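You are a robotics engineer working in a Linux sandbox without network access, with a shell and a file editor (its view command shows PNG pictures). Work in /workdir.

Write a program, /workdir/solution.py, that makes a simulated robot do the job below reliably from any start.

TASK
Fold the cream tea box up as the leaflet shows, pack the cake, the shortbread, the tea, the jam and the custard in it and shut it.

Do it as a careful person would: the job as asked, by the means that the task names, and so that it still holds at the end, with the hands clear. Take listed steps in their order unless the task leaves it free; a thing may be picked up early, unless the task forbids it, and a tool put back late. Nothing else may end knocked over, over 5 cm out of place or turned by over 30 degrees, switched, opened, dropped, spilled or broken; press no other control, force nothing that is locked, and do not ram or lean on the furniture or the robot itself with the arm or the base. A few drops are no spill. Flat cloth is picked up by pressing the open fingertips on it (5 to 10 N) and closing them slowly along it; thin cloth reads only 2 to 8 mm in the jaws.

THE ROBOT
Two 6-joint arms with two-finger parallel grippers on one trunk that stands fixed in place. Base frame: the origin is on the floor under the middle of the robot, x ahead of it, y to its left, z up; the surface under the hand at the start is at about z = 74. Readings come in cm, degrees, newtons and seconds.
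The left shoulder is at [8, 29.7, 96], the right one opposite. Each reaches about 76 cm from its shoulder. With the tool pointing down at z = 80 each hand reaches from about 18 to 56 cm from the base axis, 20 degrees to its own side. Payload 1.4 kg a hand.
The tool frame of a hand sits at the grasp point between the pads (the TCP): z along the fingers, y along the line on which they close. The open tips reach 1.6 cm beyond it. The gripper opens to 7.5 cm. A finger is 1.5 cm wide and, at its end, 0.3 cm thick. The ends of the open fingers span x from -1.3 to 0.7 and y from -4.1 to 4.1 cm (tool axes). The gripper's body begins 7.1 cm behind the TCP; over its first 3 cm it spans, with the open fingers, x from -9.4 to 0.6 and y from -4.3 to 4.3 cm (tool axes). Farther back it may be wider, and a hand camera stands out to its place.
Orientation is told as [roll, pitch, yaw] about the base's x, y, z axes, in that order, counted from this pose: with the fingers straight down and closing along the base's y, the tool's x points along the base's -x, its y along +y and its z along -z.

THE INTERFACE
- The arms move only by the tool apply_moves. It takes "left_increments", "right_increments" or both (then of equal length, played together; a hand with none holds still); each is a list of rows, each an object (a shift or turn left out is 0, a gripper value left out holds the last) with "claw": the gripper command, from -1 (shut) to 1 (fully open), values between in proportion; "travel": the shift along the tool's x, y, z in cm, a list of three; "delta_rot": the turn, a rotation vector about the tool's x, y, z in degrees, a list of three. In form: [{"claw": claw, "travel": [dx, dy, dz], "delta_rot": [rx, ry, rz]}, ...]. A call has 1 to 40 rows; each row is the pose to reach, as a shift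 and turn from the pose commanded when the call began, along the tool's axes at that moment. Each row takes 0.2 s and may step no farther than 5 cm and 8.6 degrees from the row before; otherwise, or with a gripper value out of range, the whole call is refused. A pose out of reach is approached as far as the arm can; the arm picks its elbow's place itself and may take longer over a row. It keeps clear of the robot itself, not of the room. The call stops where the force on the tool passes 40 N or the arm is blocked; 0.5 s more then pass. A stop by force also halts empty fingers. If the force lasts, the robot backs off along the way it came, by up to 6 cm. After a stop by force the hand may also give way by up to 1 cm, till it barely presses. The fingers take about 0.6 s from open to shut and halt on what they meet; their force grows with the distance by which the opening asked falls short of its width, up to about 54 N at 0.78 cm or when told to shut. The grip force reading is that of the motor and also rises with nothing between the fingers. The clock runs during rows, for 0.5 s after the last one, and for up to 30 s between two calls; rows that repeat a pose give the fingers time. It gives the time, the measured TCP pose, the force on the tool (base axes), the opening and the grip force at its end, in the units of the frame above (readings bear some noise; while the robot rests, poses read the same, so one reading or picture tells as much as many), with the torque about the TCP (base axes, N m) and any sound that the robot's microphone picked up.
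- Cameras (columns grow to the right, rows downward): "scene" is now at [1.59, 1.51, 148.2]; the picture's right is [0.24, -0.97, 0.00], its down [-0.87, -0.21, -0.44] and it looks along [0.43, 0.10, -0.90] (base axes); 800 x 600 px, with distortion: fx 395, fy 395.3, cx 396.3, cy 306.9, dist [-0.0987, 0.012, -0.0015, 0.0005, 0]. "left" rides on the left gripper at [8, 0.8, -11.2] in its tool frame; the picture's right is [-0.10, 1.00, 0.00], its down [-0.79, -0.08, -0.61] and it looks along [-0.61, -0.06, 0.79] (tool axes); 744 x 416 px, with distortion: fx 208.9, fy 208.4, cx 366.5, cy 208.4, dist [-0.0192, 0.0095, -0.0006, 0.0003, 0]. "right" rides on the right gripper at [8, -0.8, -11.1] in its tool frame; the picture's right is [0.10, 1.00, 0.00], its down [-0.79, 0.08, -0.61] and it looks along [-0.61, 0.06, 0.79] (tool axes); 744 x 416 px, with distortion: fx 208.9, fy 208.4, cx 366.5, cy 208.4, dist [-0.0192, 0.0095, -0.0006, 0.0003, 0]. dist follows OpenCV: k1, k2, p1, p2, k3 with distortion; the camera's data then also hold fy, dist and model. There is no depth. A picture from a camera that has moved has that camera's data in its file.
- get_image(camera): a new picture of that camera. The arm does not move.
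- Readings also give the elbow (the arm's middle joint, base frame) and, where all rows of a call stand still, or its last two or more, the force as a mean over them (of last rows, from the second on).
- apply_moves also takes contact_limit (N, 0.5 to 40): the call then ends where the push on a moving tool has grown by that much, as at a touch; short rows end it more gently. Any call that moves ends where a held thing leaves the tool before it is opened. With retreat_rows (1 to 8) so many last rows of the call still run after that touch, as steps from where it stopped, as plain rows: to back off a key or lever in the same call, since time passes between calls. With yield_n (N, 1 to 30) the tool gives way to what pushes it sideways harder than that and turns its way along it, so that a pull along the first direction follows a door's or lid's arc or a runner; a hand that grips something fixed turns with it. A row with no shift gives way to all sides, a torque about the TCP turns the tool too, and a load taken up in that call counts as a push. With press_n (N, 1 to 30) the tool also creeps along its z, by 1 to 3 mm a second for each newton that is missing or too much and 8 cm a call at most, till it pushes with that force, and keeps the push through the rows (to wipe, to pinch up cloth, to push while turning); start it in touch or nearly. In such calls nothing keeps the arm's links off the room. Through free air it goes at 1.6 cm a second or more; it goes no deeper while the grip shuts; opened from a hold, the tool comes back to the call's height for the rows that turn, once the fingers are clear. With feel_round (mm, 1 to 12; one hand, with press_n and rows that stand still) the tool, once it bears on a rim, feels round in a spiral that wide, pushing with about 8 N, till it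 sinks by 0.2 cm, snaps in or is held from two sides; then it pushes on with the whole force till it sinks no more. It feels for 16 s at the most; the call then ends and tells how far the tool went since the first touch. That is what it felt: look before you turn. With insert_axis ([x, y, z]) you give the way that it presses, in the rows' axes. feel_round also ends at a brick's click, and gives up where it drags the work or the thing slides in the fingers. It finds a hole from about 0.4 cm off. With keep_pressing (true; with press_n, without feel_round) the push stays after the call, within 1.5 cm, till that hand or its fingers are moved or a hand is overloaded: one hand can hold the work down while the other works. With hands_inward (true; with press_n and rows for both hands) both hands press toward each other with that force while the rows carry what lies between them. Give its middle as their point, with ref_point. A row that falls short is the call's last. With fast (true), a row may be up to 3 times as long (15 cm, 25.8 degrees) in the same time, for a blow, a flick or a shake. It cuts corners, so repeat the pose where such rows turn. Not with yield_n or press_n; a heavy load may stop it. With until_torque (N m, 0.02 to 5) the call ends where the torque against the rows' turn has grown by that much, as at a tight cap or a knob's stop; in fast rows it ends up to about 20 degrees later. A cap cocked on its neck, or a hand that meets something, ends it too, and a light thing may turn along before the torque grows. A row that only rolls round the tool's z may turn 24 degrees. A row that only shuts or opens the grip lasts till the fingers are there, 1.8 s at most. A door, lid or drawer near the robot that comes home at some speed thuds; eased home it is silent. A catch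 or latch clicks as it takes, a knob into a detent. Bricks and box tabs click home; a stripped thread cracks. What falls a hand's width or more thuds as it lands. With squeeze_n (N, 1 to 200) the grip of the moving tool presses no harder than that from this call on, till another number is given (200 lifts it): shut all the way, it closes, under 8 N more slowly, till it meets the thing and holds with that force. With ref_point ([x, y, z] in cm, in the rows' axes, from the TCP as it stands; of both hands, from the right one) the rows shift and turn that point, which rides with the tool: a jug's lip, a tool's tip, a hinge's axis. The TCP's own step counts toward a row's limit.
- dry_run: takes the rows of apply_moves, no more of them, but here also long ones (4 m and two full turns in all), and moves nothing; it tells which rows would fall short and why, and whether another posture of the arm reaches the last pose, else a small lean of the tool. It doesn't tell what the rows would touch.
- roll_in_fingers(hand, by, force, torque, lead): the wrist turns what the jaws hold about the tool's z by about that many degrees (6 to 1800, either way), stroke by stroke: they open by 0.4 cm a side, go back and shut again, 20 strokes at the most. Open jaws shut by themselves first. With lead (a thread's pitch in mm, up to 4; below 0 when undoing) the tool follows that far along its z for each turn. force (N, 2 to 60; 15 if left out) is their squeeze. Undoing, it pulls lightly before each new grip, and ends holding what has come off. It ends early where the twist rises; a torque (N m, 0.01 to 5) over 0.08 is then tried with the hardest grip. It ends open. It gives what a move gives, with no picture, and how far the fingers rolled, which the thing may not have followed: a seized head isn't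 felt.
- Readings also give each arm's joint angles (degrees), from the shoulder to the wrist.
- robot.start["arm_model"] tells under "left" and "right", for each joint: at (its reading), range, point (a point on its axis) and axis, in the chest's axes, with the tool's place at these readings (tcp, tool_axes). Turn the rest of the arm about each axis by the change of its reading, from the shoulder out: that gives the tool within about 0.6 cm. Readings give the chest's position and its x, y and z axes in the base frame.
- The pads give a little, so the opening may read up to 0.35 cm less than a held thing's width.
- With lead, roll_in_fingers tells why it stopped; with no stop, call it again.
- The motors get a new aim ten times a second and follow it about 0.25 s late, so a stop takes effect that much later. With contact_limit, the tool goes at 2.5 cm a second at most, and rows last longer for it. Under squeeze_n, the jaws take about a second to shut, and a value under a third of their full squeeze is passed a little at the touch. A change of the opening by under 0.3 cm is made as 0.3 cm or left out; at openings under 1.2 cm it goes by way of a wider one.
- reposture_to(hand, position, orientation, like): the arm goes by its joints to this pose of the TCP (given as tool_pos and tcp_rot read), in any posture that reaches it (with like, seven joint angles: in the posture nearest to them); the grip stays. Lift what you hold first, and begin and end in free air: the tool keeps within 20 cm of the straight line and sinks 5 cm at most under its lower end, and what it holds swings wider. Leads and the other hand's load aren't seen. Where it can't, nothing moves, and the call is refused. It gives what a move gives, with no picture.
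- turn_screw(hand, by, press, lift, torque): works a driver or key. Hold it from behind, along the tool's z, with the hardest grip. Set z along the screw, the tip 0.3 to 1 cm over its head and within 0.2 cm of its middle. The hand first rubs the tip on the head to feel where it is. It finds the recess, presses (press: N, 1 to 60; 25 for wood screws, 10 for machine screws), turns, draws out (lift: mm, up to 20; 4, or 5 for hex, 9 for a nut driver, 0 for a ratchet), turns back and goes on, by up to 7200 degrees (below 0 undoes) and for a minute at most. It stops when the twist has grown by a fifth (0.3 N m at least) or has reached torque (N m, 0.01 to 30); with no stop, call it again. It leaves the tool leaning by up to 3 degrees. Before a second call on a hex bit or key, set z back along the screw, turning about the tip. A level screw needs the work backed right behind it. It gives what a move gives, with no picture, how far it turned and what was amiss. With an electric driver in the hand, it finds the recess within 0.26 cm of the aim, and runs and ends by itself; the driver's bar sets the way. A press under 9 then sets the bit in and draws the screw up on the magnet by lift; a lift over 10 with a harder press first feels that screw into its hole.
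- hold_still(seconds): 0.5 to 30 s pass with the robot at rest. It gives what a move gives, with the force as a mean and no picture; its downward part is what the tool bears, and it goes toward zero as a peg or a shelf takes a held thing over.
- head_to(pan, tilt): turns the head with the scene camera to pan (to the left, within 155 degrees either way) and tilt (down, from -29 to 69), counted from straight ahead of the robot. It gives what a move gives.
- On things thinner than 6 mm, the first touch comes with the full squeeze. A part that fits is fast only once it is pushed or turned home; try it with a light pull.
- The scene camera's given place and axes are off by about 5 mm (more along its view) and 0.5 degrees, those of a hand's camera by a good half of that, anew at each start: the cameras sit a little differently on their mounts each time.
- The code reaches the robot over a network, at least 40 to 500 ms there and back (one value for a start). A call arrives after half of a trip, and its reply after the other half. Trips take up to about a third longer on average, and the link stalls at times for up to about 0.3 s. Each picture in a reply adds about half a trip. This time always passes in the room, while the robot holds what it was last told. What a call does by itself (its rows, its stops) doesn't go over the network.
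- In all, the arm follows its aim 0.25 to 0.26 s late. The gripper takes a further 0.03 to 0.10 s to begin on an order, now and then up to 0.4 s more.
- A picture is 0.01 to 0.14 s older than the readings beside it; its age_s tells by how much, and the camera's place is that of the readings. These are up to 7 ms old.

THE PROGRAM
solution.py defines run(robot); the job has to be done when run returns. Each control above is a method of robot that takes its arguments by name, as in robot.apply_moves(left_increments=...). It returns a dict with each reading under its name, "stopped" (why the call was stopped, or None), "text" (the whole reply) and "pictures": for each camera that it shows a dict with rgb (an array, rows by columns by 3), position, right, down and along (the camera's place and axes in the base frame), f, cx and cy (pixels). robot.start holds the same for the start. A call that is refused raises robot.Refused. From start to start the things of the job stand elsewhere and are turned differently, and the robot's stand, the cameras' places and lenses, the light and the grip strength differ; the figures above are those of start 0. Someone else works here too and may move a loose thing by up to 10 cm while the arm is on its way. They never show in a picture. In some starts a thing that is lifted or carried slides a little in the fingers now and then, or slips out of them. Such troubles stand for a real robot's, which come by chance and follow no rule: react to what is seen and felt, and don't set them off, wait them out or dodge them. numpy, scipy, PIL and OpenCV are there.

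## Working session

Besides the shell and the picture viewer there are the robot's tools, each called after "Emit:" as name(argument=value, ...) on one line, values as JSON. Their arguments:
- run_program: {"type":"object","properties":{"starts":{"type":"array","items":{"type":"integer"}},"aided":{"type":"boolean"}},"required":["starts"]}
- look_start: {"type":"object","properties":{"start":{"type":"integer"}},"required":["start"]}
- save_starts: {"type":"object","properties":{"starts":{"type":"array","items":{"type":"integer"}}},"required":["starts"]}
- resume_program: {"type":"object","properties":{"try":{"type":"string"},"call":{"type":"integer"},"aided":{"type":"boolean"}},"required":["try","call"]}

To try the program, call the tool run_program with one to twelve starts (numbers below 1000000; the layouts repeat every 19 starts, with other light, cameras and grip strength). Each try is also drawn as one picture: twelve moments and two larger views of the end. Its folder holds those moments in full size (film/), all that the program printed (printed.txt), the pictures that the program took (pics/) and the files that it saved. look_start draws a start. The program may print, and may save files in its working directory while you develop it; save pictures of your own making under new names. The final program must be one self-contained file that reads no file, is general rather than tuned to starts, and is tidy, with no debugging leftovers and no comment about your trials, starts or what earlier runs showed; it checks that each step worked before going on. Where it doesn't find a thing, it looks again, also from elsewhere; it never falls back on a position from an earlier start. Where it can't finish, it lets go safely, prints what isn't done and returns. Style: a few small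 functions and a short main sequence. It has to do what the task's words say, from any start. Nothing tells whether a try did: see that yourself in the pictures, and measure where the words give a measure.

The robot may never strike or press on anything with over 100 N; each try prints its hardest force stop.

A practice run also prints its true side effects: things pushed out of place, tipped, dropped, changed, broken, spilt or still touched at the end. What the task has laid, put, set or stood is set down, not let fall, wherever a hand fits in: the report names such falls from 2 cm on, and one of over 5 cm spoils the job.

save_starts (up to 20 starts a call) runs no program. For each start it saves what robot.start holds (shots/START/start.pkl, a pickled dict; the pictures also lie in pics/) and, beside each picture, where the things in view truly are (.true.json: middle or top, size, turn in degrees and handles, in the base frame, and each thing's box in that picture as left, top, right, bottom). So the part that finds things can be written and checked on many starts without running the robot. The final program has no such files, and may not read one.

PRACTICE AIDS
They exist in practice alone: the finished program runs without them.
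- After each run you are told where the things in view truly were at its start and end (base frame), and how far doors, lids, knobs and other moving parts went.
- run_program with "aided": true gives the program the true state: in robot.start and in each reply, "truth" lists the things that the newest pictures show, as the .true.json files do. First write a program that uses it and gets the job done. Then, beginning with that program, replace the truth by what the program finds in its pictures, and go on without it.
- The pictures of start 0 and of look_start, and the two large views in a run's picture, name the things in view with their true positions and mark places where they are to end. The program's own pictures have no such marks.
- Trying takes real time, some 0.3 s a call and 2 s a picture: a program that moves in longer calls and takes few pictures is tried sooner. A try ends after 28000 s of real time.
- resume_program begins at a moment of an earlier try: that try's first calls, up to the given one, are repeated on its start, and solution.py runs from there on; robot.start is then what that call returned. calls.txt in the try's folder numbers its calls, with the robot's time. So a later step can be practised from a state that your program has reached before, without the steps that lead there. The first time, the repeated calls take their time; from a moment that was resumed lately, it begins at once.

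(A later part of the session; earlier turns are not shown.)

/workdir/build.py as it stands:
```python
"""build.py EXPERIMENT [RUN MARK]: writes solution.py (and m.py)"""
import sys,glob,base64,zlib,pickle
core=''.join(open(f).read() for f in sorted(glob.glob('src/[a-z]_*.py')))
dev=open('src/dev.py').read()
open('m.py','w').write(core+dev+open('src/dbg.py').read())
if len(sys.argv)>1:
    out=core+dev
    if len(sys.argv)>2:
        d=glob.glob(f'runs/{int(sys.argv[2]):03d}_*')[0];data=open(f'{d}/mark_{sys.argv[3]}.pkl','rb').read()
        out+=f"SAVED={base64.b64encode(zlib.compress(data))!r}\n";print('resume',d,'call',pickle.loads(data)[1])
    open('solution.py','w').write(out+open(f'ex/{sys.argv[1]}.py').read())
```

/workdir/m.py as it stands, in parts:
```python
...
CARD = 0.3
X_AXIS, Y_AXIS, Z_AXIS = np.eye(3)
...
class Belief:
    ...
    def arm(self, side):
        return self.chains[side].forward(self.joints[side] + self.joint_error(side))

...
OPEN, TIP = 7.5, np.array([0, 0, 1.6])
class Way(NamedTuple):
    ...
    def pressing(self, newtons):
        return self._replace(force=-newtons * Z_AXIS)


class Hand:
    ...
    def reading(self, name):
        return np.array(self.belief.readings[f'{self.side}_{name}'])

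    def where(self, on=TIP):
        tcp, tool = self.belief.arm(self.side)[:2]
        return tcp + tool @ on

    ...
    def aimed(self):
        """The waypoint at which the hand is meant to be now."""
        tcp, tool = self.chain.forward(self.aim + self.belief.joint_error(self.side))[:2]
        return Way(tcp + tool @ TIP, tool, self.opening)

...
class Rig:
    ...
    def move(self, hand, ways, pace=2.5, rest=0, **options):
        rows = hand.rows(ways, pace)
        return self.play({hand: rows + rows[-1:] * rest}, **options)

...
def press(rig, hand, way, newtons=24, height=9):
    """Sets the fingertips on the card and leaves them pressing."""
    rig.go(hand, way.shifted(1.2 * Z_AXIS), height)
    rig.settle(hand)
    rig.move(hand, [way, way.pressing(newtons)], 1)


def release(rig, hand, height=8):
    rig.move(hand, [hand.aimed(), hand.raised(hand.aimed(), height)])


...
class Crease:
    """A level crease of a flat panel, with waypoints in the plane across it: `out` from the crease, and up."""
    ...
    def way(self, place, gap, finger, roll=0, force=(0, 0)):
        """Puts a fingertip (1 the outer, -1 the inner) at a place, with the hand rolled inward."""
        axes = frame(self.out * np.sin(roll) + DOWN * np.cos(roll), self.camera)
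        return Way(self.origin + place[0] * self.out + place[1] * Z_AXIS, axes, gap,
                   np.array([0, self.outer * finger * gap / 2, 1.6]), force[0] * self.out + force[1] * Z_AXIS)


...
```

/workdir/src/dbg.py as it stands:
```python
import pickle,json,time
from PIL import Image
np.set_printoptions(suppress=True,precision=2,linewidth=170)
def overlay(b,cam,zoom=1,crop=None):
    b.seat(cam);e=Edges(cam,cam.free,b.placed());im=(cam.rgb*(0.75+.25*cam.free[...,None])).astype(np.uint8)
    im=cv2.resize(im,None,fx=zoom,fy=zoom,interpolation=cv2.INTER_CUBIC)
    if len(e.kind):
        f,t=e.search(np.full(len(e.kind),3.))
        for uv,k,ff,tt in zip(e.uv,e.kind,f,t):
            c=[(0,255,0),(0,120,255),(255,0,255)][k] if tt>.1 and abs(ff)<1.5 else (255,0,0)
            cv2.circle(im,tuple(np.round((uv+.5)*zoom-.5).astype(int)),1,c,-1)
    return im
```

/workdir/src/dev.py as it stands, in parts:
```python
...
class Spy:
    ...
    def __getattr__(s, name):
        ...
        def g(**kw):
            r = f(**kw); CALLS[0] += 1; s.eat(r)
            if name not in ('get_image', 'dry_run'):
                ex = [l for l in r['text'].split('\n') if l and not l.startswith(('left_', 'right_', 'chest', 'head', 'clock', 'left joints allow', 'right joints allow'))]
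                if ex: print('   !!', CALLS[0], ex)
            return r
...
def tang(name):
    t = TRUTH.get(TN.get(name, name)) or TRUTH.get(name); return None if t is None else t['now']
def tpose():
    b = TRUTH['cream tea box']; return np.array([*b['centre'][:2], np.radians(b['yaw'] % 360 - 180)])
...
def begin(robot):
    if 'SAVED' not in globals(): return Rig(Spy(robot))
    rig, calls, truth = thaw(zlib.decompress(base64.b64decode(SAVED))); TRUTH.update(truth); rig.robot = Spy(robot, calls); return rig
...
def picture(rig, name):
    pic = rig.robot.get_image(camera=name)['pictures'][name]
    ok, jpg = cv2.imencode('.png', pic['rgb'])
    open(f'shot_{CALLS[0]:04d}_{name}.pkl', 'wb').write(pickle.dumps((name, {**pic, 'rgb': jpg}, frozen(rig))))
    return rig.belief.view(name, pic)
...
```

Emit:
resume_program(try="runs/017_start9", call=27, aided=true)

```text
start 9: the program ran to its end; ended at 116 s after 32 calls; force stops 1, the hardest at 40 N; side effects: teabox front is still touched; picture: runs/021_start9/film.png
truly, at the start (base frame, cm): cream tea box middle [39.3, -10.7, 74.1], turned 177.0 degrees; cake middle [24.3, 31.7, 75.2], turned 40.0 degrees; cream tea box inside top [39.3, -10.8, 74.3], turned 177.0 degrees; shortbread middle [30.7, 14.3, 75.0], turned -126.0 degrees; tea middle [47.9, 35.7, 74.9], turned -82.0 degrees; jam middle [53.3, 17.2, 75.0], turned -121.0 degrees; custard middle [43.6, 19.3, 75.2], turned 138.0 degrees; cream tea box right front ear middle [27.6, 0.7, 74.1], turned to -0.0 degrees (shut 90.0, open 0.0); cream tea box right side middle [27.0, -10.0, 74.1], turned to 0.0 degrees (shut 90.0, open 0.0); cream tea box front wall middle [39.9, 0.1, 74.1], turned to -0.0 degrees (shut 90.0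, open 0.0); cream tea box wall top middle [40.1, 3.1, 74.1], turned to -0.0 degrees (shut 90.0, open 0.0); cream tea box right back ear middle [26.4, -20.7, 74.1], turned to 0.0 degrees (shut 90.0, open 0.0); cream tea box inner wall middle [40.2, 6.1, 74.1], turned to -0.0 degrees (shut 90.0, open 0.0); cream tea box back wall middle [38.7, -21.5, 74.1], turned to -0.0 degrees (shut 90.0, open 0.0); cream tea box left front ear middle [52.2, -0.6, 74.1], turned to -0.0 degrees (shut 90.0, open 0.0); cream tea box left side middle [51.6, -11.4, 74.1], turned to 0.0 degrees (shut 90.0, open 0.0)
truly, at the end (base frame, cm): cream tea box middle [38.4, -10.6, 74.2], turned -178.0 degrees; cake middle [24.3, 31.7, 75.2], turned 40.0 degrees; cream tea box inside top [38.4, -10.8, 74.3], turned -178.0 degrees; shortbread middle [30.7, 14.3, 75.0], turned -126.0 degrees; tea middle [47.9, 35.7, 74.9], turned -82.0 degrees; jam middle [53.3, 17.2, 75.0], turned -121.0 degrees; custard middle [43.6, 19.3, 75.2], turned 138.0 degrees; cream tea box wall top middle [37.9, 3.2, 74.2], turned to 0.4 degrees (shut 90.0, open 0.0); cream tea box front wall middle [38.0, 0.2, 74.1], turned to 0.0 degrees (shut 90.0, open 0.0); cream tea box inner wall middle [37.8, 6.1, 74.2], turned to -0.0 degrees (shut 90.0, open 0.0); cream tea box right side middle [26.1, -11.1, 74.6], turned to 9.7 degrees (shut 90.0, open 0.0); cream tea box right front ear middle [25.7, -0.4, 74.6], turned to 0.0 degrees (shut 90.0, open 0.0); cream tea box right back ear middle [26.6, -21.9, 74.6], turned to 0.0 degrees (shut 90.0, open 0.0); cream tea box back wall middle [38.8, -21.5, 74.2], turned to -0.0 degrees (shut 90.0, open 0.0); cream tea box left front ear middle [50.3, 0.6, 74.4], turned to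 0.0 degrees (shut 90.0, open 0.0); cream tea box right lid wing middle [28.0, -32.5, 74.2], turned to 0.0 degrees (shut 90.0, open 0.0)
truly, parts that move: cream tea box right front ear turns from 90 (shut) to 0 (open) degrees: -0 at the start, -0 to -0 on the way, 0 at the end; cream tea box right side turns from 90 (shut) to 0 (open) degrees: 0 at the start, 0 to 9.7 on the way, 9.7 at the end; cream tea box front wall turns from 90 (shut) to 0 (open) degrees: -0 at the start, -0.1 to -0 on the way, 0 at the end; cream tea box wall top turns from 90 (shut) to 0 (open) degrees: -0 at the start, -0 to 0.4 on the way, 0.4 at the end; cream tea box right back ear turns from 90 (shut) to 0 (open) degrees: 0 at the start, 0 to 0 on the way, 0 at the end; cream tea box inner wall turns from 90 (shut) to 0 (open) degrees: -0 at the start, -0 to -0 on the way, -0 at the end; cream tea box back wall turns from 90 (shut) to 0 (open) degrees: -0 at the start, -0 to 0.3 on the way, -0 at the end; cream tea box left front ear turns from 90 (shut) to 0 (open) degrees: -0 at the start, -0 to -0 on the way, 0 at the end
6] tilt 0 LS:6/7
down r aim [-12.12  -4.5    0.11] tips [-16.12  -4.64  -0.33] [-8.69 -4.68 -0.11] F [ 2.74  1.6  22.  ] w 7.43 0.0  | call 49 box [ 36.8 -10.8  -3. ] err [0.79 0.67 0.86] tilt 0 LS:6/7
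shut r aim [-11.32  -4.5    0.11] tips [-15.23  -4.66  -0.21] [-8.9  -4.68 -0.1 ] F [-6.65  1.25 22.2 ] w 6.33 20.3  | call 50 box [ 36.8 -10.8  -3. ] err [0.79 0.67 0.86] tilt 0 LS:6/7 RS:1/0
   !! 51 ['stops so far: 1, the hardest at 40 N', 'stopped in row 8 (right hand): the force on the tool passed its limit at 40 N (the readings are from after the stop); the commanded pose is now the measured one']
arc r aim [-12.71  -4.65   1.32] tips [-14.99  -4.61   2.45] [-10.44  -4.7    0.18] F [ 1.76  1.07 -0.3 ] w 5.08 0.1  | call 51 box [ 36.8 -10.8  -3. ] err [0.79 0.67 0.86] tilt 0 LS:6/7 RS:6/0
   !! 52 ['stops so far: 1, the hardest at 40 N']
pried r aim [-11.61  -4.5    2.54] tips [-14.62  -4.36   3.87] [-8.08 -4.36  0.21] F [-3.38 -0.63  1.1 ] w 7.5 0.0  | call 52 box [ 37.6 -10.8  -1. ] err [-0.01  0.67 -1.14] tilt 0 LS:6/7 RS:6/0
   !! 53 ['stops so far: 1, the hardest at 40 N']
   !! 54 ['stops so far: 1, the hardest at 40 N']
ready r aim [-12.14  -4.5    0.45] tips [-15.36  -4.67  -0.23] [-7.87 -4.64  0.01] F [0.28 0.61 4.5 ] w 7.5 0.1  | call 54 box [ 37.6 -10.8   0. ] err [-0.01  0.67 -2.14] tilt 0 LS:6/7 RS:6/0
   !! 55 ['stops so far: 1, the hardest at 40 N']
edge r aim [-9.2  -4.5   4.17] tips [-9.4  -3.77  3.85] [-4.43 -3.7   4.32] F [-3.62 -2.24  0.1 ] w 4.99 0.1  | call 55 box [ 38.4 -10.6   2. ] err [-0.81  0.47 -4.14] tilt 0 LS:6/7 RS:10/0
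   !! 56 ['stops so far: 1, the hardest at 40 N']
face r aim [-6.06 -4.5   3.73] tips [-5.24 -3.94  3.31] [-1.67 -3.88  3.7 ] F [-3.62 -2.24  0.2 ] w 3.59 0.1  | call 56 box [ 38.4 -10.6   2. ] err [-0.81  0.47 -4.14] tilt 0 LS:6/7 RS:10/0
   !! 57 ['stops so far: 1, the hardest at 40 N']
face r aim [-3.98 -4.5   1.05] tips [-4.52 -4.64 -0.01] [-0.94 -4.6   0.18] F [-3.33 -1.83  1.  ] w 3.59 0.0  | call 57 box [ 38.4 -10.6   2. ] err [-0.81  0.47 -4.14] tilt 0 LS:6/7 RS:10/0
   !! 58 ['stops so far: 1, the hardest at 40 N']
off r aim [-10.15  -4.5    7.15] tips [-11.31  -4.24   6.55] [-6.33 -4.24  6.86] F [ 0.51 -0.38 -3.1 ] w 4.99 0.1  | call 58 box [ 38.4 -10.6   2. ] err [-0.81  0.47 -4.14] tilt 0 LS:6/7 RS:10/0
fit 0.7127659574468085  | call 59 box [ 38.4 -10.6   2. ] err [0.39 0.55 0.7 ] tilt 0 LS:6/6 RS:10/10
=== MARK sides | call 59 box [ 38.4 -10.6   2. ] err [0.39 0.55 0.7 ] tilt 0 LS:6/6 RS:10/10
```

```bash
cd /workdir; cat > pr.sh <<'E'
#!/bin/bash
d=$(ls -d runs/0* runs/[1-9]* 2>/dev/null | tail -1); [ -n "$1" ] && d=$(ls -d runs/$(printf %03d $1)_*)
sed 's/ err \[[^]]*\]//; s/ tilt 0//; s/  */ /g; s/\[ /[/g' $d/printed.txt | cut -c1-260
E
chmod +x pr.sh; ./pr.sh | head -14
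```

```text
press r aim [-0. -3. 0.3] tips [-4.22 -3.06 -0.02] [3.25 -3. -0.05] F [1.12 1.95 17. ] w 7.47 0.1 | call 29 box [39.3 -10.7 -3. ] 
dragged r aim [-3. -3.12 0.3 ] tips [-6.78 -3.37 -0.02] [0.65 -3.33 0.01] F [7.55 1.5 12.2 ] w 7.43 0.1 | call 30 box [37.4 -10.7 -2. ] 
fit 0.9285714285714286 | call 32 box [37. -10.7 -2. ] 
hold l aim [-2.5 12.5 0.3] tips [-3.18 12.61 -0.51] F [0.49 0.51 22.4 ] w 0.0 39.4 | call 35 box [37. -10.7 -2. ] 
down r aim [12.12 -4.5 0.11] tips [8.17 -4.28 -0.18] [15.63 -4.34 -0.52] F [1.8 -0.15 25.9 ] w 7.47 0.0 | call 37 box [37. -10.7 -2. ] 
shut r aim [11.32 -4.5 0.11] tips [8.45 -4.34 -0.19] [14.68 -4.39 -0.36] F [5.36 1.83 21.2 ] w 6.23 14.6 | call 38 box [37.1 -10.7 -2. ] LS:2/0
arc r aim [11.05 -4.5 1.87] tips [9.22 -4.66 -0.25] [13.36 -4.69 2.24] F [2.17 1.35 16.8 ] w 4.83 0.0 | call 39 box [36.9 -10.7 -3. ] LS:4/0
pried r aim [11.61 -4.5 2.54] tips [8.91 -5.04 0.35] [15.34 -5.04 4.2 ] F [-0.61 0.48 -4.4 ] w 7.5 0.0 | call 40 box [36.9 -10.7 -3. ] LS:4/0
ready r aim [12.14 -4.5 0.45] tips [8.67 -4.79 0.36] [16.17 -4.76 0.42] F [-0.2 -0.01 2.2 ] w 7.5 0.1 | call 42 box [36.9 -10.7 -3. ] LS:4/0
edge r aim [9.2 -4.5 4.17] tips [5.47 -4.9 3.58] [10.48 -4.97 3.32] F [6.94 2.47 -1.8 ] w 5.01 0.0 | call 43 box [36.8 -10.8 -3. ] LS:6/0
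face r aim [6.06 -4.5 3.73] tips [1.62 -5.2 2.23] [5.21 -5.25 1.85] F [6.04 2.45 -1.6 ] w 3.61 0.0 | call 44 box [36.8 -10.8 -3. ] LS:6/0
face r aim [3.98 -4.5 1.05] tips [0.5 -5.09 0.26] [4.08 -5.13 -0. ] F [1.47 1.04 6.6 ] w 3.59 0.1 | call 45 box [36.8 -10.8 -3. ] LS:6/0
off r aim [10.15 -4.5 7.15] tips [8.14 -4.25 6.52] [13.09 -4.22 6.51] F [-0.32 0.89 -1.9 ] w 4.95 0.1 | call 46 box [36.8 -10.8 -3. ] LS:6/0
fit 0.7446808510638298 | call 47 box [36.8 -10.8 -3. ] LS:6/7
```

```bash
cd /workdir; sed -i "s/'left joints allow', 'right joints allow'))\]/'left joints allow', 'right joints allow', 'stops so far'))]/" src/dev.py; cat > ex/e5.py <<'E'
def trial(rig, hand, name, along, cam, N, sq, lead, pics=False, top=40):
    c = Crease(rig, name, along, cam); L = c.length
    back = min(2, OPEN - L - 0.8); span = back + L
    def show(t):
        w = float(hand.reading('opening')); a = [hand.where([0, k * c.outer * w / 2, 1.6]) - c.origin + [0, 0, .15] for k in (-1, 1)]
        F = hand.reading('wrist_force'); r = np.degrees(np.arcsin(rig.belief.arm(hand.side)[1][:, 2] @ c.out))
        print(f'  {t:8s} in', np.array([a[0] @ c.out, a[0][2]]), 'out', np.array([a[1] @ c.out, a[1][2]]), f'roll {r:.1f} F', np.array([F @ c.out, F[2]]), 'w', w, hand.reading('gripper_force'), 'th', tang(name), tpose()[:2])
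    print(name, N, sq, lead)
    press(rig, hand, c.way((OPEN / 2 - 1 - back, 0), OPEN, -2 / OPEN, -0.04), 20, 7); show('down')
    gap = span - 0.5
    rig.move(hand, [c.way((gap / 2 - 1 - back, 0), gap, -2 / gap, -0.04, (0, -20))], 1, 2, squeeze_n=25); show('shut')
    if pics: rig.picture(hand.side)
    gap = float(hand.reading('opening'))
    for k, a in enumerate(np.radians(np.arange(0, top + 1, 5))):
        out, up = back + L * np.cos(a), L * np.sin(a) - CARD
        g = np.hypot(out, up) - .3
        rig.move(hand, [c.way((-back, CARD / 2), g, -1, np.arctan2(up, out), (0, -N))._replace(opening=g - lead)], 1.5, squeeze_n=sq); show(f'{np.degrees(a):.0f}')
        if pics and k in (1, 3): rig.picture(hand.side)
        if hand.reading('gripper_force') < 1 and k > 1 and tang(name) < np.degrees(a) - 15: break
    rig.move(hand, [c.way((-back, 0.5), OPEN, -1, np.arctan2(up, out))]); release(rig, hand); show('end')

def run(robot):
    rig = begin(robot); L, R = rig.left, rig.right
    trial(rig, R, 'flap', (0, 0), -X_AXIS, 20, 12, 1.2, True)
    trial(rig, R, 'right wing', (0, -23), -Y_AXIS, 20, 8, 1.2)
    trial(rig, R, 'right side', (0, -2), -Y_AXIS, 20, 12, 1.2, True)
    trial(rig, R, 'left wing', (0, -23), -Y_AXIS, 20, 18, 1.2)
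E
python3 build.py e5 17 cal
```

```text
resume runs/017_start9 call 27
```

Emit:
resume_program(try="runs/017_start9", call=27, aided=true)

```text
start 9: the program ran to its end; ended at 121 s after 52 calls; force stops 0; side effects: none; picture: runs/022_start9/film.png
truly, at the start (base frame, cm): cream tea box middle [39.3, -10.7, 74.1], turned 177.0 degrees; cake middle [24.3, 31.7, 75.2], turned 40.0 degrees; cream tea box inside top [39.3, -10.8, 74.3], turned 177.0 degrees; shortbread middle [30.7, 14.3, 75.0], turned -126.0 degrees; tea middle [47.9, 35.7, 74.9], turned -82.0 degrees; jam middle [53.3, 17.2, 75.0], turned -121.0 degrees; custard middle [43.6, 19.3, 75.2], turned 138.0 degrees; cream tea box right front ear middle [27.6, 0.7, 74.1], turned to -0.0 degrees (shut 90.0, open 0.0); cream tea box right side middle [27.0, -10.0, 74.1], turned to 0.0 degrees (shut 90.0, open 0.0); cream tea box front wall middle [39.9, 0.1, 74.1], turned to -0.0 degrees (shut 90.0, open 0.0); cream tea box wall top middle [40.1, 3.1, 74.1], turned to -0.0 degrees (shut 90.0, open 0.0); cream tea box right back ear middle [26.4, -20.7, 74.1], turned to 0.0 degrees (shut 90.0, open 0.0); cream tea box inner wall middle [40.2, 6.1, 74.1], turned to -0.0 degrees (shut 90.0, open 0.0); cream tea box back wall middle [38.7, -21.5, 74.1], turned to -0.0 degrees (shut 90.0, open 0.0); cream tea box left front ear middle [52.2, -0.6, 74.1], turned to -0.0 degrees (shut 90.0, open 0.0); cream tea box left side middle [51.6, -11.4, 74.1], turned to 0.0 degrees (shut 90.0, open 0.0)
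truly, at the end (base frame, cm): cream tea box middle [39.3, -10.8, 74.2], turned 176.0 degrees; cake middle [24.3, 31.7, 75.2], turned 40.0 degrees; cream tea box inside top [39.3, -11.0, 74.3], turned 176.0 degrees; shortbread middle [30.7, 14.3, 75.0], turned -126.0 degrees; tea middle [47.9, 35.7, 74.9], turned -82.0 degrees; jam middle [53.3, 17.2, 75.0], turned -121.0 degrees; custard middle [43.6, 19.3, 75.2], turned 138.0 degrees; cream tea box left lid wing middle [49.1, -33.0, 74.3], turned to 4.0 degrees (shut 90.0, open 0.0); cream tea box lid middle [37.9, -31.9, 74.1], turned to 0.1 degrees (shut 90.0, open 0.0); cream tea box left back ear middle [50.8, -22.4, 74.2], turned to 0.0 degrees (shut 90.0, open 0.0); cream tea box lid flap middle [37.3, -41.7, 74.4], turned to 5.5 degrees (shut 90.0, open 0.0); cream tea box back wall middle [38.6, -21.6, 74.2], turned to -0.1 degrees (shut 90.0, open 0.0); leaflet middle [64.5, -15.4, 87.3], turned -92.0 degrees; cream tea box right lid wing middle [26.7, -31.5, 74.3], turned to 5.4 degrees (shut 90.0, open 0.0); cream tea box left side middle [51.6, -11.6, 74.2], turned to 0.0 degrees (shut 90.0, open 0.0); cream tea box right back ear middle [26.4, -20.8, 74.7], turned to 0.0 degrees (shut 90.0, open 0.0)
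truly, parts that move: cream tea box right front ear turns from 90 (shut) to 0 (open) degrees: -0 at the start, -0 to -0 on the way, 0 at the end; cream tea box right side turns from 90 (shut) to 0 (open) degrees: 0 at the start, 0 to 33.7 on the way, 12.7 at the end; cream tea box front wall turns from 90 (shut) to 0 (open) degrees: -0 at the start, -0 to -0 on the way, 0 at the end; cream tea box wall top turns from 90 (shut) to 0 (open) degrees: -0 at the start, -0 to -0 on the way, -0 at the end; cream tea box right back ear turns from 90 (shut) to 0 (open) degrees: 0 at the start, 0 to 0 on the way, 0 at the end; cream tea box inner wall turns from 90 (shut) to 0 (open) degrees: -0 at the start, -0 to -0 on the way, -0 at the end; cream tea box back wall turns from 90 (shut) to 0 (open) degrees: -0 at the start, -0.1 to -0 on the way, -0.1 at the end; cream tea box left front ear turns from 90 (shut) to 0 (open) degrees: -0 at the start, -0 to -0 on the way, -0 at the end
in [-1.04 -0.11] out [4.75 0.89] roll 9.7 F [ 3.17 16.5 ] w 5.87 6.9 th 15.8 [ 39.2 -10.8]
  20       in [-1.01 -0.09] out [4.66 1.22] roll 13.1 F [ 3.35 16.  ] w 5.82 5.3 th 20.3 [ 39.2 -10.8]
  25       in [-0.99 -0.05] out [3.52 1.25] roll 16.1 F [ 0.63 13.5 ] w 4.69 0.1 th 5.4 [ 39.1 -10.8]
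  end      in [-3.27  7.08] out [4.03 8.66] roll 12.2 F [ 0.08 -1.8 ] w 7.47 0.1 th 5.4 [ 39.1 -10.8]
right side 20 12 1.2
  down     in [-1.24  0.06] out [ 6.18 -0.26] roll -2.5 F [-1.19 21.6 ] w 7.43 0.1 th 0.0 [ 39.1 -10.8]
  shut     in [-0.88 -0.03] out [ 5.64 -0.21] roll -1.5 F [ 5.26 19.4 ] w 6.53 15.0 th 0.5 [ 39.  -10.8]
  0        in [-0.95  0.01] out [ 5.58 -0.22] roll -2.0 F [ 1.14 15.9 ] w 6.53 15.8 th 0.0 [ 39.  -10.8]
  5        in [-0.92 -0.02] out [5.59 0.26] roll 2.4 F [ 3.74 18.1 ] w 6.51 14.0 th 5.5 [ 39.  -10.8]
  10       in [-0.9 -0. ] out [5.55 0.73] roll 6.5 F [ 4.06 18.4 ] w 6.49 12.9 th 10.6 [ 39.  -10.8]
  15       in [-0.88  0.01] out [5.46 1.16] roll 10.3 F [ 4.83 17.8 ] w 6.44 11.0 th 15.4 [ 39.  -10.8]
  20       in [-0.94  0.02] out [5.29 1.6 ] roll 14.3 F [ 3.29 17.8 ] w 6.42 8.9 th 20.5 [ 39.  -10.8]
  25       in [-0.96  0.07] out [5.05 2.11] roll 18.7 F [ 4.58 18.2 ] w 6.35 8.8 th 26.1 [ 39.  -10.8]
  30       in [-0.69  0.09] out [4.87 2.47] roll 23.1 F [ 2.13 17.7 ] w 6.05 6.7 th 30.7 [ 39.  -10.8]
  35       in [-0.29  0.12] out [4.68 2.72] roll 27.6 F [ 3.67 15.2 ] w 5.61 5.3 th 33.7 [ 39.  -10.8]
  40       in [0.21 0.12] out [4.42 2.79] roll 32.4 F [ 2.48 15.7 ] w 4.99 0.0 th 12.7 [ 39.1 -10.8]
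  end      in [-1.68  5.71] out [4.84 9.35] roll 29.2 F [-0.24 -1.5 ] w 7.47 0.1 th 12.7 [ 39.3 -10.9]
left wing 20 18 1.2
  down     in [-2.12 -0.26] out [ 5.33 -0.57] roll -2.4 F [ 1.3 21. ] w 7.45 0.0 th 0.1 [ 39.3 -10.9]
  shut     in [-1.96 -0.24] out [ 4.32 -0.41] roll -1.6 F [ 6.41 16.  ] w 6.28 15.4 th 1.2 [ 39.4 -10.9]
  0        in [-1.75 -0.2 ] out [ 4.38 -0.46] roll -2.5 F [-1.43 17.3 ] w 6.14 13.6 th 0.0 [ 39.4 -10.9]
  5        in [-1.81 -0.23] out [ 4.29 -0.1 ] roll 1.2 F [ 3.32 16.2 ] w 6.1 14.9 th 5.4 [ 39.4 -10.9]
  10       in [-1.77 -0.22] out [4.27 0.32] roll 5.1 F [ 1.64 15.4 ] w 6.07 15.2 th 10.8 [ 39.4 -10.9]
  15       in [-1.77 -0.18] out [4.19 0.72] roll 8.7 F [ 3.71 15.8 ] w 6.03 15.0 th 15.6 [ 39.4 -10.9]
  20       in [-1.42 -0.19] out [3.57 0.91] roll 12.4 F [ 0.87 13.2 ] w 5.11 0.1 th 4.0 [ 39.4 -10.9]
  end      in [-1.12  7.39] out [6.19 9.05] roll 12.8 F [ 0.02 -1.8 ] w 7.5 0.0 th 4.0 [ 39.3 -10.8]
```

```bash
cd /workdir; ./pr.sh | head -30
```

```text
flap 20 12 1.2
 down in [-2.25 -0.2 ] out [5.22 -0.47] roll -2.1 F [-1.65 18.2 ] w 7.47 0.1 th 0.0 [39.3 -10.7]
 shut in [-1.69 -0.17] out [4.51 -0.39] roll -2.0 F [2.98 13.5 ] w 6.21 11.0 th 0.4 [39.3 -10.9]
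 0 in [-1.56 -0.18] out [4.65 -0.38] roll -1.8 F [0.92 13.4 ] w 6.21 11.5 th 0.4 [39.3 -10.9]
 5 in [-1.57 -0.2 ] out [4.62 -0.07] roll 1.2 F [3.25 13.7 ] w 6.19 10.7 th 4.5 [39.3 -10.9]
 10 in [-1.6 -0.17] out [4.54 0.3 ] roll 4.4 F [2.66 13.7 ] w 6.16 9.0 th 9.1 [39.3 -10.9]
 15 in [-1.61 -0.18] out [4.47 0.67] roll 7.9 F [3.52 13.7 ] w 6.14 7.1 th 14.2 [39.3 -10.9]
 20 in [-1.5 -0.14] out [4.35 1.12] roll 12.2 F [2.28 13.1 ] w 5.98 8.5 th 19.9 [39.3 -10.9]
 25 in [-1.3 -0.1] out [3.58 1.25] roll 15.4 F [0.59 13.2 ] w 5.06 0.0 th 5.5 [39.3 -10.8]
 end in [-1.35 7.1 ] out [5.84 9.22] roll 16.4 F [-0.78 -2.7 ] w 7.5 0.0 th 5.5 [39.3 -10.8]
right wing 20 8 1.2
 down in [-1.41 -0.14] out [6.06 -0.33] roll -1.4 F [1.03 20.4 ] w 7.47 0.1 th 0.1 [39.3 -10.8]
 shut in [-1.19 -0.15] out [4.95 -0.2 ] roll -0.4 F [3.98 18.7 ] w 6.14 2.5 th 1.9 [39.2 -10.8]
 0 in [-0.93 -0.16] out [4.99 -0.29] roll -1.3 F [-0.27 15.2 ] w 5.93 11.5 th 0.6 [39.2 -10.8]
 5 in [-1.04 -0.14] out [4.87 0.11] roll 2.4 F [3.38 18. ] w 5.91 9.4 th 6.0 [39.2 -10.8]
 10 in [-0.97 -0.13] out [4.89 0.49] roll 6.0 F [3.79 16.5 ] w 5.89 8.4 th 10.7 [39.2 -10.8]
 15 in [-1.04 -0.11] out [4.75 0.89] roll 9.7 F [3.17 16.5 ] w 5.87 6.9 th 15.8 [39.2 -10.8]
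 20 in [-1.01 -0.09] out [4.66 1.22] roll 13.1 F [3.35 16. ] w 5.82 5.3 th 20.3 [39.2 -10.8]
 25 in [-0.99 -0.05] out [3.52 1.25] roll 16.1 F [0.63 13.5 ] w 4.69 0.1 th 5.4 [39.1 -10.8]
 end in [-3.27 7.08] out [4.03 8.66] roll 12.2 F [0.08 -1.8 ] w 7.47 0.1 th 5.4 [39.1 -10.8]
right side 20 12 1.2
 down in [-1.24 0.06] out [6.18 -0.26] roll -2.5 F [-1.19 21.6 ] w 7.43 0.1 th 0.0 [39.1 -10.8]
 shut in [-0.88 -0.03] out [5.64 -0.21] roll -1.5 F [5.26 19.4 ] w 6.53 15.0 th 0.5 [39. -10.8]
 0 in [-0.95 0.01] out [5.58 -0.22] roll -2.0 F [1.14 15.9 ] w 6.53 15.8 th 0.0 [39. -10.8]
 5 in [-0.92 -0.02] out [5.59 0.26] roll 2.4 F [3.74 18.1 ] w 6.51 14.0 th 5.5 [39. -10.8]
 10 in [-0.9 -0. ] out [5.55 0.73] roll 6.5 F [4.06 18.4 ] w 6.49 12.9 th 10.6 [39. -10.8]
 15 in [-0.88 0.01] out [5.46 1.16] roll 10.3 F [4.83 17.8 ] w 6.44 11.0 th 15.4 [39. -10.8]
 20 in [-0.94 0.02] out [5.29 1.6 ] roll 14.3 F [3.29 17.8 ] w 6.42 8.9 th 20.5 [39. -10.8]
 25 in [-0.96 0.07] out [5.05 2.11] roll 18.7 F [4.58 18.2 ] w 6.35 8.8 th 26.1 [39. -10.8]
 30 in [-0.69 0.09] out [4.87 2.47] roll 23.1 F [2.13 17.7 ] w 6.05 6.7 th 30.7 [39. -10.8]
```

```bash
cd /workdir; cat > ex/e5.py <<'E'
def trial(rig, hand, name, along, cam, N, back, sq, step=5, top=45):
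    c = Crease(rig, name, along, cam); L = c.length; span = back + L
    def show(t):
        w = float(hand.reading('opening')); a = [hand.where([0, k * c.outer * w / 2, 1.6]) - c.origin + [0, 0, .15] for k in (-1, 1)]
        F = hand.reading('wrist_force'); r = np.degrees(np.arcsin(rig.belief.arm(hand.side)[1][:, 2] @ c.out))
        print(f'  {t:8s} in', np.array([a[0] @ c.out, a[0][2]]), 'out', np.array([a[1] @ c.out, a[1][2]]), f'roll {r:.1f} F', np.array([F @ c.out, F[2]]), 'w', w, hand.reading('gripper_force'), 'th', tang(name), tpose()[:2])
    print(name, N, back, sq)
    g0 = min(OPEN, span + 1.3)
    press(rig, hand, c.way((g0 / 2 - .5 - back - .2, 0), g0, -1 / g0, -0.04), 20, 7); show('down')
    for rep in range(2):
        gap = span - 0.4
        rig.move(hand, [c.way((gap / 2 - .5 - back, 0), gap, -1 / gap, -0.04, (0, -20))], 1, 2, squeeze_n=200); show('shut')
        while hand.reading('gripper_force') < sq and gap > span - 1.4:
            gap -= .31; rig.move(hand, [hand.aimed()._replace(opening=gap).pressing(20)], 1, 1); show('more')
        g = float(hand.reading('opening')); ways = []
        for a in np.arange(5, top + 1, 5):
            ways.append(c.way((-back, CARD / 2), g, -1, np.radians(a * .85 - 2.3), (0, -N))._replace(opening=gap))
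            if a % step == 0:
                rig.move(hand, ways, 1.5); ways = []; show(f'{a:.0f}')
                if hand.reading('gripper_force') < 1 and tang(name) < a - 15: break
        rig.move(hand, [c.way((-back, CARD / 2), g0, -1, np.radians(a * .85 - 2.3), (0, -N)), c.way((g0 / 2 - .5 - back - .2, 0), g0, -1 / g0, -0.04, (0, -20))], 1.5, 1); show('again')
        span = back + L * np.cos(np.radians(tang(name)))
    release(rig, hand); show('end')

def run(robot):
    rig = begin(robot); L, R = rig.left, rig.right
    trial(rig, R, 'flap', (0, 0), -X_AXIS, 20, 1., 10, 15)
    trial(rig, R, 'right wing', (0, -23), -Y_AXIS, 20, 1., 10, 15)
    trial(rig, R, 'right side', (0, -2), -Y_AXIS, 20, 1., 10, 15)
    trial(rig, R, 'left wing', (0, -23), -Y_AXIS, 20, 1., 10, 15)
E
python3 build.py e5 17 cal
```

```text
resume runs/017_start9 call 27
```

Emit:
resume_program(try="runs/017_start9", call=27, aided=true)

```text
start 9: the program ran to its end; ended at 152 s after 58 calls; force stops 1, the hardest at 40 N; side effects: none; picture: runs/023_start9/film.png
truly, at the start (base frame, cm): cream tea box middle [39.3, -10.7, 74.1], turned 177.0 degrees; cake middle [24.3, 31.7, 75.2], turned 40.0 degrees; cream tea box inside top [39.3, -10.8, 74.3], turned 177.0 degrees; shortbread middle [30.7, 14.3, 75.0], turned -126.0 degrees; tea middle [47.9, 35.7, 74.9], turned -82.0 degrees; jam middle [53.3, 17.2, 75.0], turned -121.0 degrees; custard middle [43.6, 19.3, 75.2], turned 138.0 degrees; cream tea box right front ear middle [27.6, 0.7, 74.1], turned to -0.0 degrees (shut 90.0, open 0.0); cream tea box right side middle [27.0, -10.0, 74.1], turned to 0.0 degrees (shut 90.0, open 0.0); cream tea box front wall middle [39.9, 0.1, 74.1], turned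 to -0.0 degrees (shut 90.0, open 0.0); cream tea box wall top middle [40.1, 3.1, 74.1], turned to -0.0 degrees (shut 90.0, open 0.0); cream tea box right back ear middle [26.4, -20.7, 74.1], turned to 0.0 degrees (shut 90.0, open 0.0); cream tea box inner wall middle [40.2, 6.1, 74.1], turned to -0.0 degrees (shut 90.0, open 0.0); cream tea box back wall middle [38.7, -21.5, 74.1], turned to -0.0 degrees (shut 90.0, open 0.0); cream tea box left front ear middle [52.2, -0.6, 74.1], turned to -0.0 degrees (shut 90.0, open 0.0); cream tea box left side middle [51.6, -11.4, 74.1], turned to 0.0 degrees (shut 90.0, open 0.0)
truly, at the end (base frame, cm): cream tea box middle [39.0, -11.1, 74.2], turned 177.0 degrees; cake middle [24.3, 31.7, 75.2], turned 40.0 degrees; cream tea box inside top [39.0, -11.3, 74.3], turned 177.0 degrees; shortbread middle [30.7, 14.3, 75.0], turned -126.0 degrees; tea middle [47.9, 35.7, 74.9], turned -82.0 degrees; jam middle [53.3, 17.2, 75.0], turned -121.0 degrees; custard middle [43.6, 19.3, 75.2], turned 138.0 degrees; cream tea box left lid wing middle [49.1, -33.1, 74.9], turned to 22.0 degrees (shut 90.0, open 0.0); cream tea box left back ear middle [50.8, -22.4, 74.2], turned to 0.0 degrees (shut 90.0, open 0.0); cream tea box lid middle [38.0, -32.2, 74.1], turned to 0.0 degrees (shut 90.0, open 0.0); cream tea box lid flap middle [37.5, -41.9, 75.0], turned to 24.0 degrees (shut 90.0, open 0.0); cream tea box back wall middle [38.5, -21.9, 74.2], turned to -0.0 degrees (shut 90.0, open 0.0); leaflet middle [64.5, -15.4, 87.3], turned -92.0 degrees; cream tea box left side middle [51.3, -11.7, 74.2], turned to 0.0 degrees (shut 90.0, open 0.0); cream tea box right lid wing middle [26.9, -32.0, 74.9], turned to 22.1 degrees (shut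 90.0, open 0.0); cream tea box right back ear middle [26.4, -21.3, 75.2], turned to 0.0 degrees (shut 90.0, open 0.0)
truly, parts that move: cream tea box right front ear turns from 90 (shut) to 0 (open) degrees: -0 at the start, -0 to -0 on the way, 0 at the end; cream tea box right side turns from 90 (shut) to 0 (open) degrees: 0 at the start, 0 to 53.2 on the way, 22.5 at the end; cream tea box front wall turns from 90 (shut) to 0 (open) degrees: -0 at the start, -0 to -0 on the way, 0 at the end; cream tea box wall top turns from 90 (shut) to 0 (open) degrees: -0 at the start, -0 to -0 on the way, -0 at the end; cream tea box right back ear turns from 90 (shut) to 0 (open) degrees: 0 at the start, 0 to 0 on the way, 0 at the end; cream tea box inner wall turns from 90 (shut) to 0 (open) degrees: -0 at the start, -0 to -0 on the way, -0 at the end; cream tea box back wall turns from 90 (shut) to 0 (open) degrees: -0 at the start, -0 to -0 on the way, -0 at the end; cream tea box left front ear turns from 90 (shut) to 0 (open) degrees: -0 at the start, -0 to -0 on the way, -0 at the end
 ]
  30       in [-0.38  0.06] out [5.02 2.52] roll 24.5 F [ 3.36 16.9 ] w 5.93 2.8 th 31.3 [ 38.9 -11. ]
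  45       in [-0.52  0.1 ] out [4.11 3.59] roll 37.1 F [ 2.57 15.5 ] w 5.8 0.1 th 9.8 [ 38.9 -11. ]
  again    in [-0.37  0.  ] out [ 7.08 -0.13] roll -1.0 F [ 1.97 16.2 ] w 7.45 0.1 th 9.8 [ 38.9 -11. ]
  shut     in [-0.2   0.02] out [ 5.78 -0.04] roll -0.6 F [ 8.36 19.8 ] w 5.98 8.6 th 11.9 [ 38.7 -11. ]
  more     in [-0.07 -0.  ] out [ 5.77 -0.04] roll -0.4 F [ 6.33 19.6 ] w 5.84 15.0 th 12.3 [ 38.7 -11. ]
  15       in [-0.06  0.02] out [5.55 1.26] roll 12.5 F [ 4.22 18.4 ] w 5.75 9.2 th 27.2 [ 38.7 -11. ]
  30       in [-0.16  0.08] out [4.94 2.46] roll 25.0 F [ 4.54 16.7 ] w 5.63 2.9 th 41.7 [ 38.7 -11. ]
  45       in [-0.16  0.11] out [4.22 3.51] roll 37.8 F [ 4.4 15.6] w 5.54 0.1 th 53.2 [ 38.7 -11. ]
  again    in [-0.07  0.01] out [ 7.38 -0.02] roll -0.3 F [ 3.07 17.6 ] w 7.45 0.0 th 22.5 [ 38.7 -11. ]
  end      in [-1.88  8.58] out [5.6  8.09] roll -3.7 F [ 0.4 -2.4] w 7.5 0.0 th 22.5 [ 38.8 -11.1]
left wing 20 1.0 10
  down     in [-1.36 -0.22] out [ 5.51 -0.5 ] roll -2.3 F [ 0.48 20.4 ] w 6.88 0.1 th 0.1 [ 38.8 -11.1]
  shut     in [-1.07 -0.19] out [ 4.1  -0.39] roll -2.2 F [ 4.73 17.3 ] w 5.17 2.4 th 1.5 [ 38.9 -11.1]
  more     in [-0.94 -0.2 ] out [ 4.05 -0.38] roll -2.0 F [ 4.49 17.2 ] w 4.99 11.5 th 1.9 [ 38.9 -11.1]
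  15       in [-0.98 -0.18] out [3.89 0.74] roll 10.7 F [ 2.32 16.9 ] w 4.95 9.0 th 16.4 [ 38.9 -11.1]
  30       in [-1.16 -0.19] out [3.29 1.73] roll 23.4 F [ 1.2 15.8] w 4.85 4.2 th 31.5 [ 38.9 -11.1]
  45       in [-1.34 -0.24] out [2.44 2.54] roll 36.3 F [2.57 9.4 ] w 4.69 0.0 th 13.3 [ 38.9 -11.1]
  again    in [-0.98 -0.19] out [ 5.82 -0.44] roll -2.1 F [-0.11 18.6 ] w 6.81 0.0 th 13.3 [ 38.9 -11.1]
  shut     in [-0.71 -0.17] out [ 4.28 -0.31] roll -1.6 F [ 4.78 17.  ] w 4.99 0.1 th 13.3 [ 39.  -11.1]
  more     in [-0.78 -0.21] out [ 4.12 -0.36] roll -1.7 F [ 3.47 15.9 ] w 4.9 10.7 th 13.3 [ 39.  -11.1]
  15       in [-0.83 -0.19] out [3.92 0.71] roll 10.8 F [ 2.51 15.4 ] w 4.83 6.6 th 28.0 [ 39.  -11.1]
  30       in [-1.03 -0.26] out [3.29 1.62] roll 23.6 F [ 1.2 15.7] w 4.71 1.0 th 43.2 [ 39.  -11.1]
  45       in [-1.23 -0.28] out [2.57 2.48] roll 36.0 F [4.02 9.9 ] w 4.69 0.1 th 51.9 [ 39.  -11.1]
  again    in [-0.84 -0.22] out [ 5.95 -0.4 ] roll -1.5 F [-0.04 18.3 ] w 6.79 0.0 th 22.0 [ 39.  -11.1]
  end      in [-0.65  7.8 ] out [6.16 7.64] roll -1.3 F [ 0.28 -1.4 ] w 6.81 0.0 th 22.0 [ 39.  -11.1]
```

```bash
cd /workdir; ./pr.sh | head -36
```

```text
flap 20 1.0 10
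 !! 29 ['stopped in row 3 (right hand): the force on the tool passed its limit at 40 N (the readings are from after the stop); the commanded pose is now the measured one']
 down in [-1.55 -0.04] out [5.34 -0.35] roll -2.6 F [-0.55 2.1 ] w 6.9 0.0 th 0.0 [39.3 -10.7]
 shut in [-0.7 -0.22] out [4.36 -0.43] roll -2.4 F [2.74 16.2 ] w 5.06 0.0 th 0.0 [39.3 -10.7]
 more in [-0.67 -0.22] out [4.32 -0.43] roll -2.4 F [1.62 16.6 ] w 4.99 12.3 th 0.1 [39.3 -10.7]
 15 in [-0.7 -0.16] out [4.17 0.72] roll 10.2 F [1.66 17.9 ] w 4.95 9.5 th 14.8 [39.3 -10.7]
 30 in [-0.77 -0.12] out [3.68 1.82] roll 23.6 F [0.55 22.1 ] w 4.85 4.7 th 30.2 [39.3 -10.7]
 45 in [-0.64 -0.07] out [3.1 2.72] roll 36.8 F [-0.33 17.7 ] w 4.67 0.1 th 11.9 [39.3 -10.7]
 again in [-0.66 -0.25] out [6.08 -0.5 ] roll -2.2 F [-0.11 18.9 ] w 6.74 0.0 th 11.9 [39.3 -10.7]
 shut in [-0.24 -0.21] out [4.72 -0.4 ] roll -2.2 F [4.55 18.5 ] w 4.97 0.0 th 11.9 [39.2 -11.1]
 more in [-0.21 -0.23] out [4.57 -0.42] roll -2.3 F [5.1 18.8] w 4.78 6.2 th 12.2 [39.2 -11.1]
 more in [-0.15 -0.23] out [4.46 -0.4 ] roll -2.1 F [4.56 18.6 ] w 4.62 12.0 th 12.6 [39.2 -11.1]
 15 in [-0.1 -0.14] out [4.35 0.82] roll 12.2 F [1.67 17.5 ] w 4.55 8.9 th 28.2 [39.2 -11.1]
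 30 in [-0.12 -0.16] out [3.92 1.73] roll 25.1 F [1.76 20.9 ] w 4.46 3.5 th 42.4 [39.2 -11.1]
 45 in [-0.18 -0.08] out [3.26 2.6 ] roll 38.0 F [0.88 18. ] w 4.37 0.2 th 56.2 [39.2 -11.1]
 again in [-0.11 -0.21] out [6.65 -0.32] roll -0.9 F [2.96 19.3 ] w 6.76 0.1 th 24.0 [39.2 -11.1]
 end in [-0.39 7.49] out [6.39 7.29] roll -1.8 F [0.41 -1.8 ] w 6.79 0.1 th 24.0 [39.2 -11.1]
right wing 20 1.0 10
 down in [-0.74 -0.13] out [6.05 -0.33] roll -1.7 F [-1.73 15.6 ] w 6.79 0.0 th 0.1 [39.2 -11.1]
 shut in [-0.33 -0.12] out [5.01 -0.18] roll -0.7 F [5.12 16.6 ] w 5.34 12.2 th 2.0 [39. -11.1]
 15 in [-0.29 -0.09] out [4.87 0.97] roll 11.6 F [3. 15.7] w 5.27 8.6 th 17.2 [39. -11.1]
 30 in [-0.39 -0.03] out [4.2 2.04] roll 24.3 F [2.92 14.6 ] w 5.04 0.1 th 9.5 [39. -11.1]
 again in [-0.34 -0.1 ] out [6.45 -0.23] roll -1.1 F [0.21 12.1 ] w 6.79 0.1 th 9.5 [39. -11.1]
 shut in [-0.07 -0.13] out [5.15 -0.13] roll -0.0 F [4.04 18.9 ] w 5.22 7.2 th 12.3 [39. -11.1]
 more in [0.15 -0.14] out [5.12 -0.12] roll 0.2 F [5.02 18.2 ] w 4.97 12.3 th 12.6 [39. -11.1]
 15 in [0.15 -0.09] out [4.92 0.97] roll 12.5 F [3.18 16.2 ] w 4.88 9.0 th 27.0 [39. -11.1]
 30 in [0.09 -0.03] out [4.4 1.99] roll 25.2 F [3.25 14.2 ] w 4.76 2.4 th 41.8 [39. -11.1]
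 45 in [-0.01 0.03] out [3.69 2.92] roll 38.0 F [4.02 13.9 ] w 4.69 0.0 th 51.7 [39. -11.1]
 again in [0.05 -0.09] out [6.86 -0.17] roll -0.6 F [-0.1 15.8] w 6.81 0.1 th 22.0 [39. -11.1]
 end in [-2.59 8.62] out [4.2 7.94] roll -5.8 F [0.55 -2.6 ] w 6.83 0.1 th 22.1 [39.1 -11.1]
right side 20 1.0 10
 down in [-0.98 -0.02] out [6.49 -0.27] roll -1.9 F [-1.49 20.2 ] w 7.47 0.0 th 0.0 [39.1 -11.1]
 shut in [-0.41 0. ] out [5.71 -0.11] roll -1.1 F [6.95 19.3 ] w 6.12 11.9 th 1.4 [38.9 -11. ]
 15 in [-0.37 0.01] out [5.56 1.2 ] roll 11.4 F [4.46 16.8 ] w 6.05 8.5 th 16.2 [38.9 -11. ]
 30 in [-0.38 0.06] out [5.02 2.52] roll 24.5 F [3.36 16.9 ] w 5.93 2.8 th 31.3 [38.9 -11. ]
 45 in [-0.52 0.1 ] out [4.11 3.59] roll 37.1 F [2.57 15.5 ] w 5.8 0.1 th 9.8 [38.9 -11. ]
```

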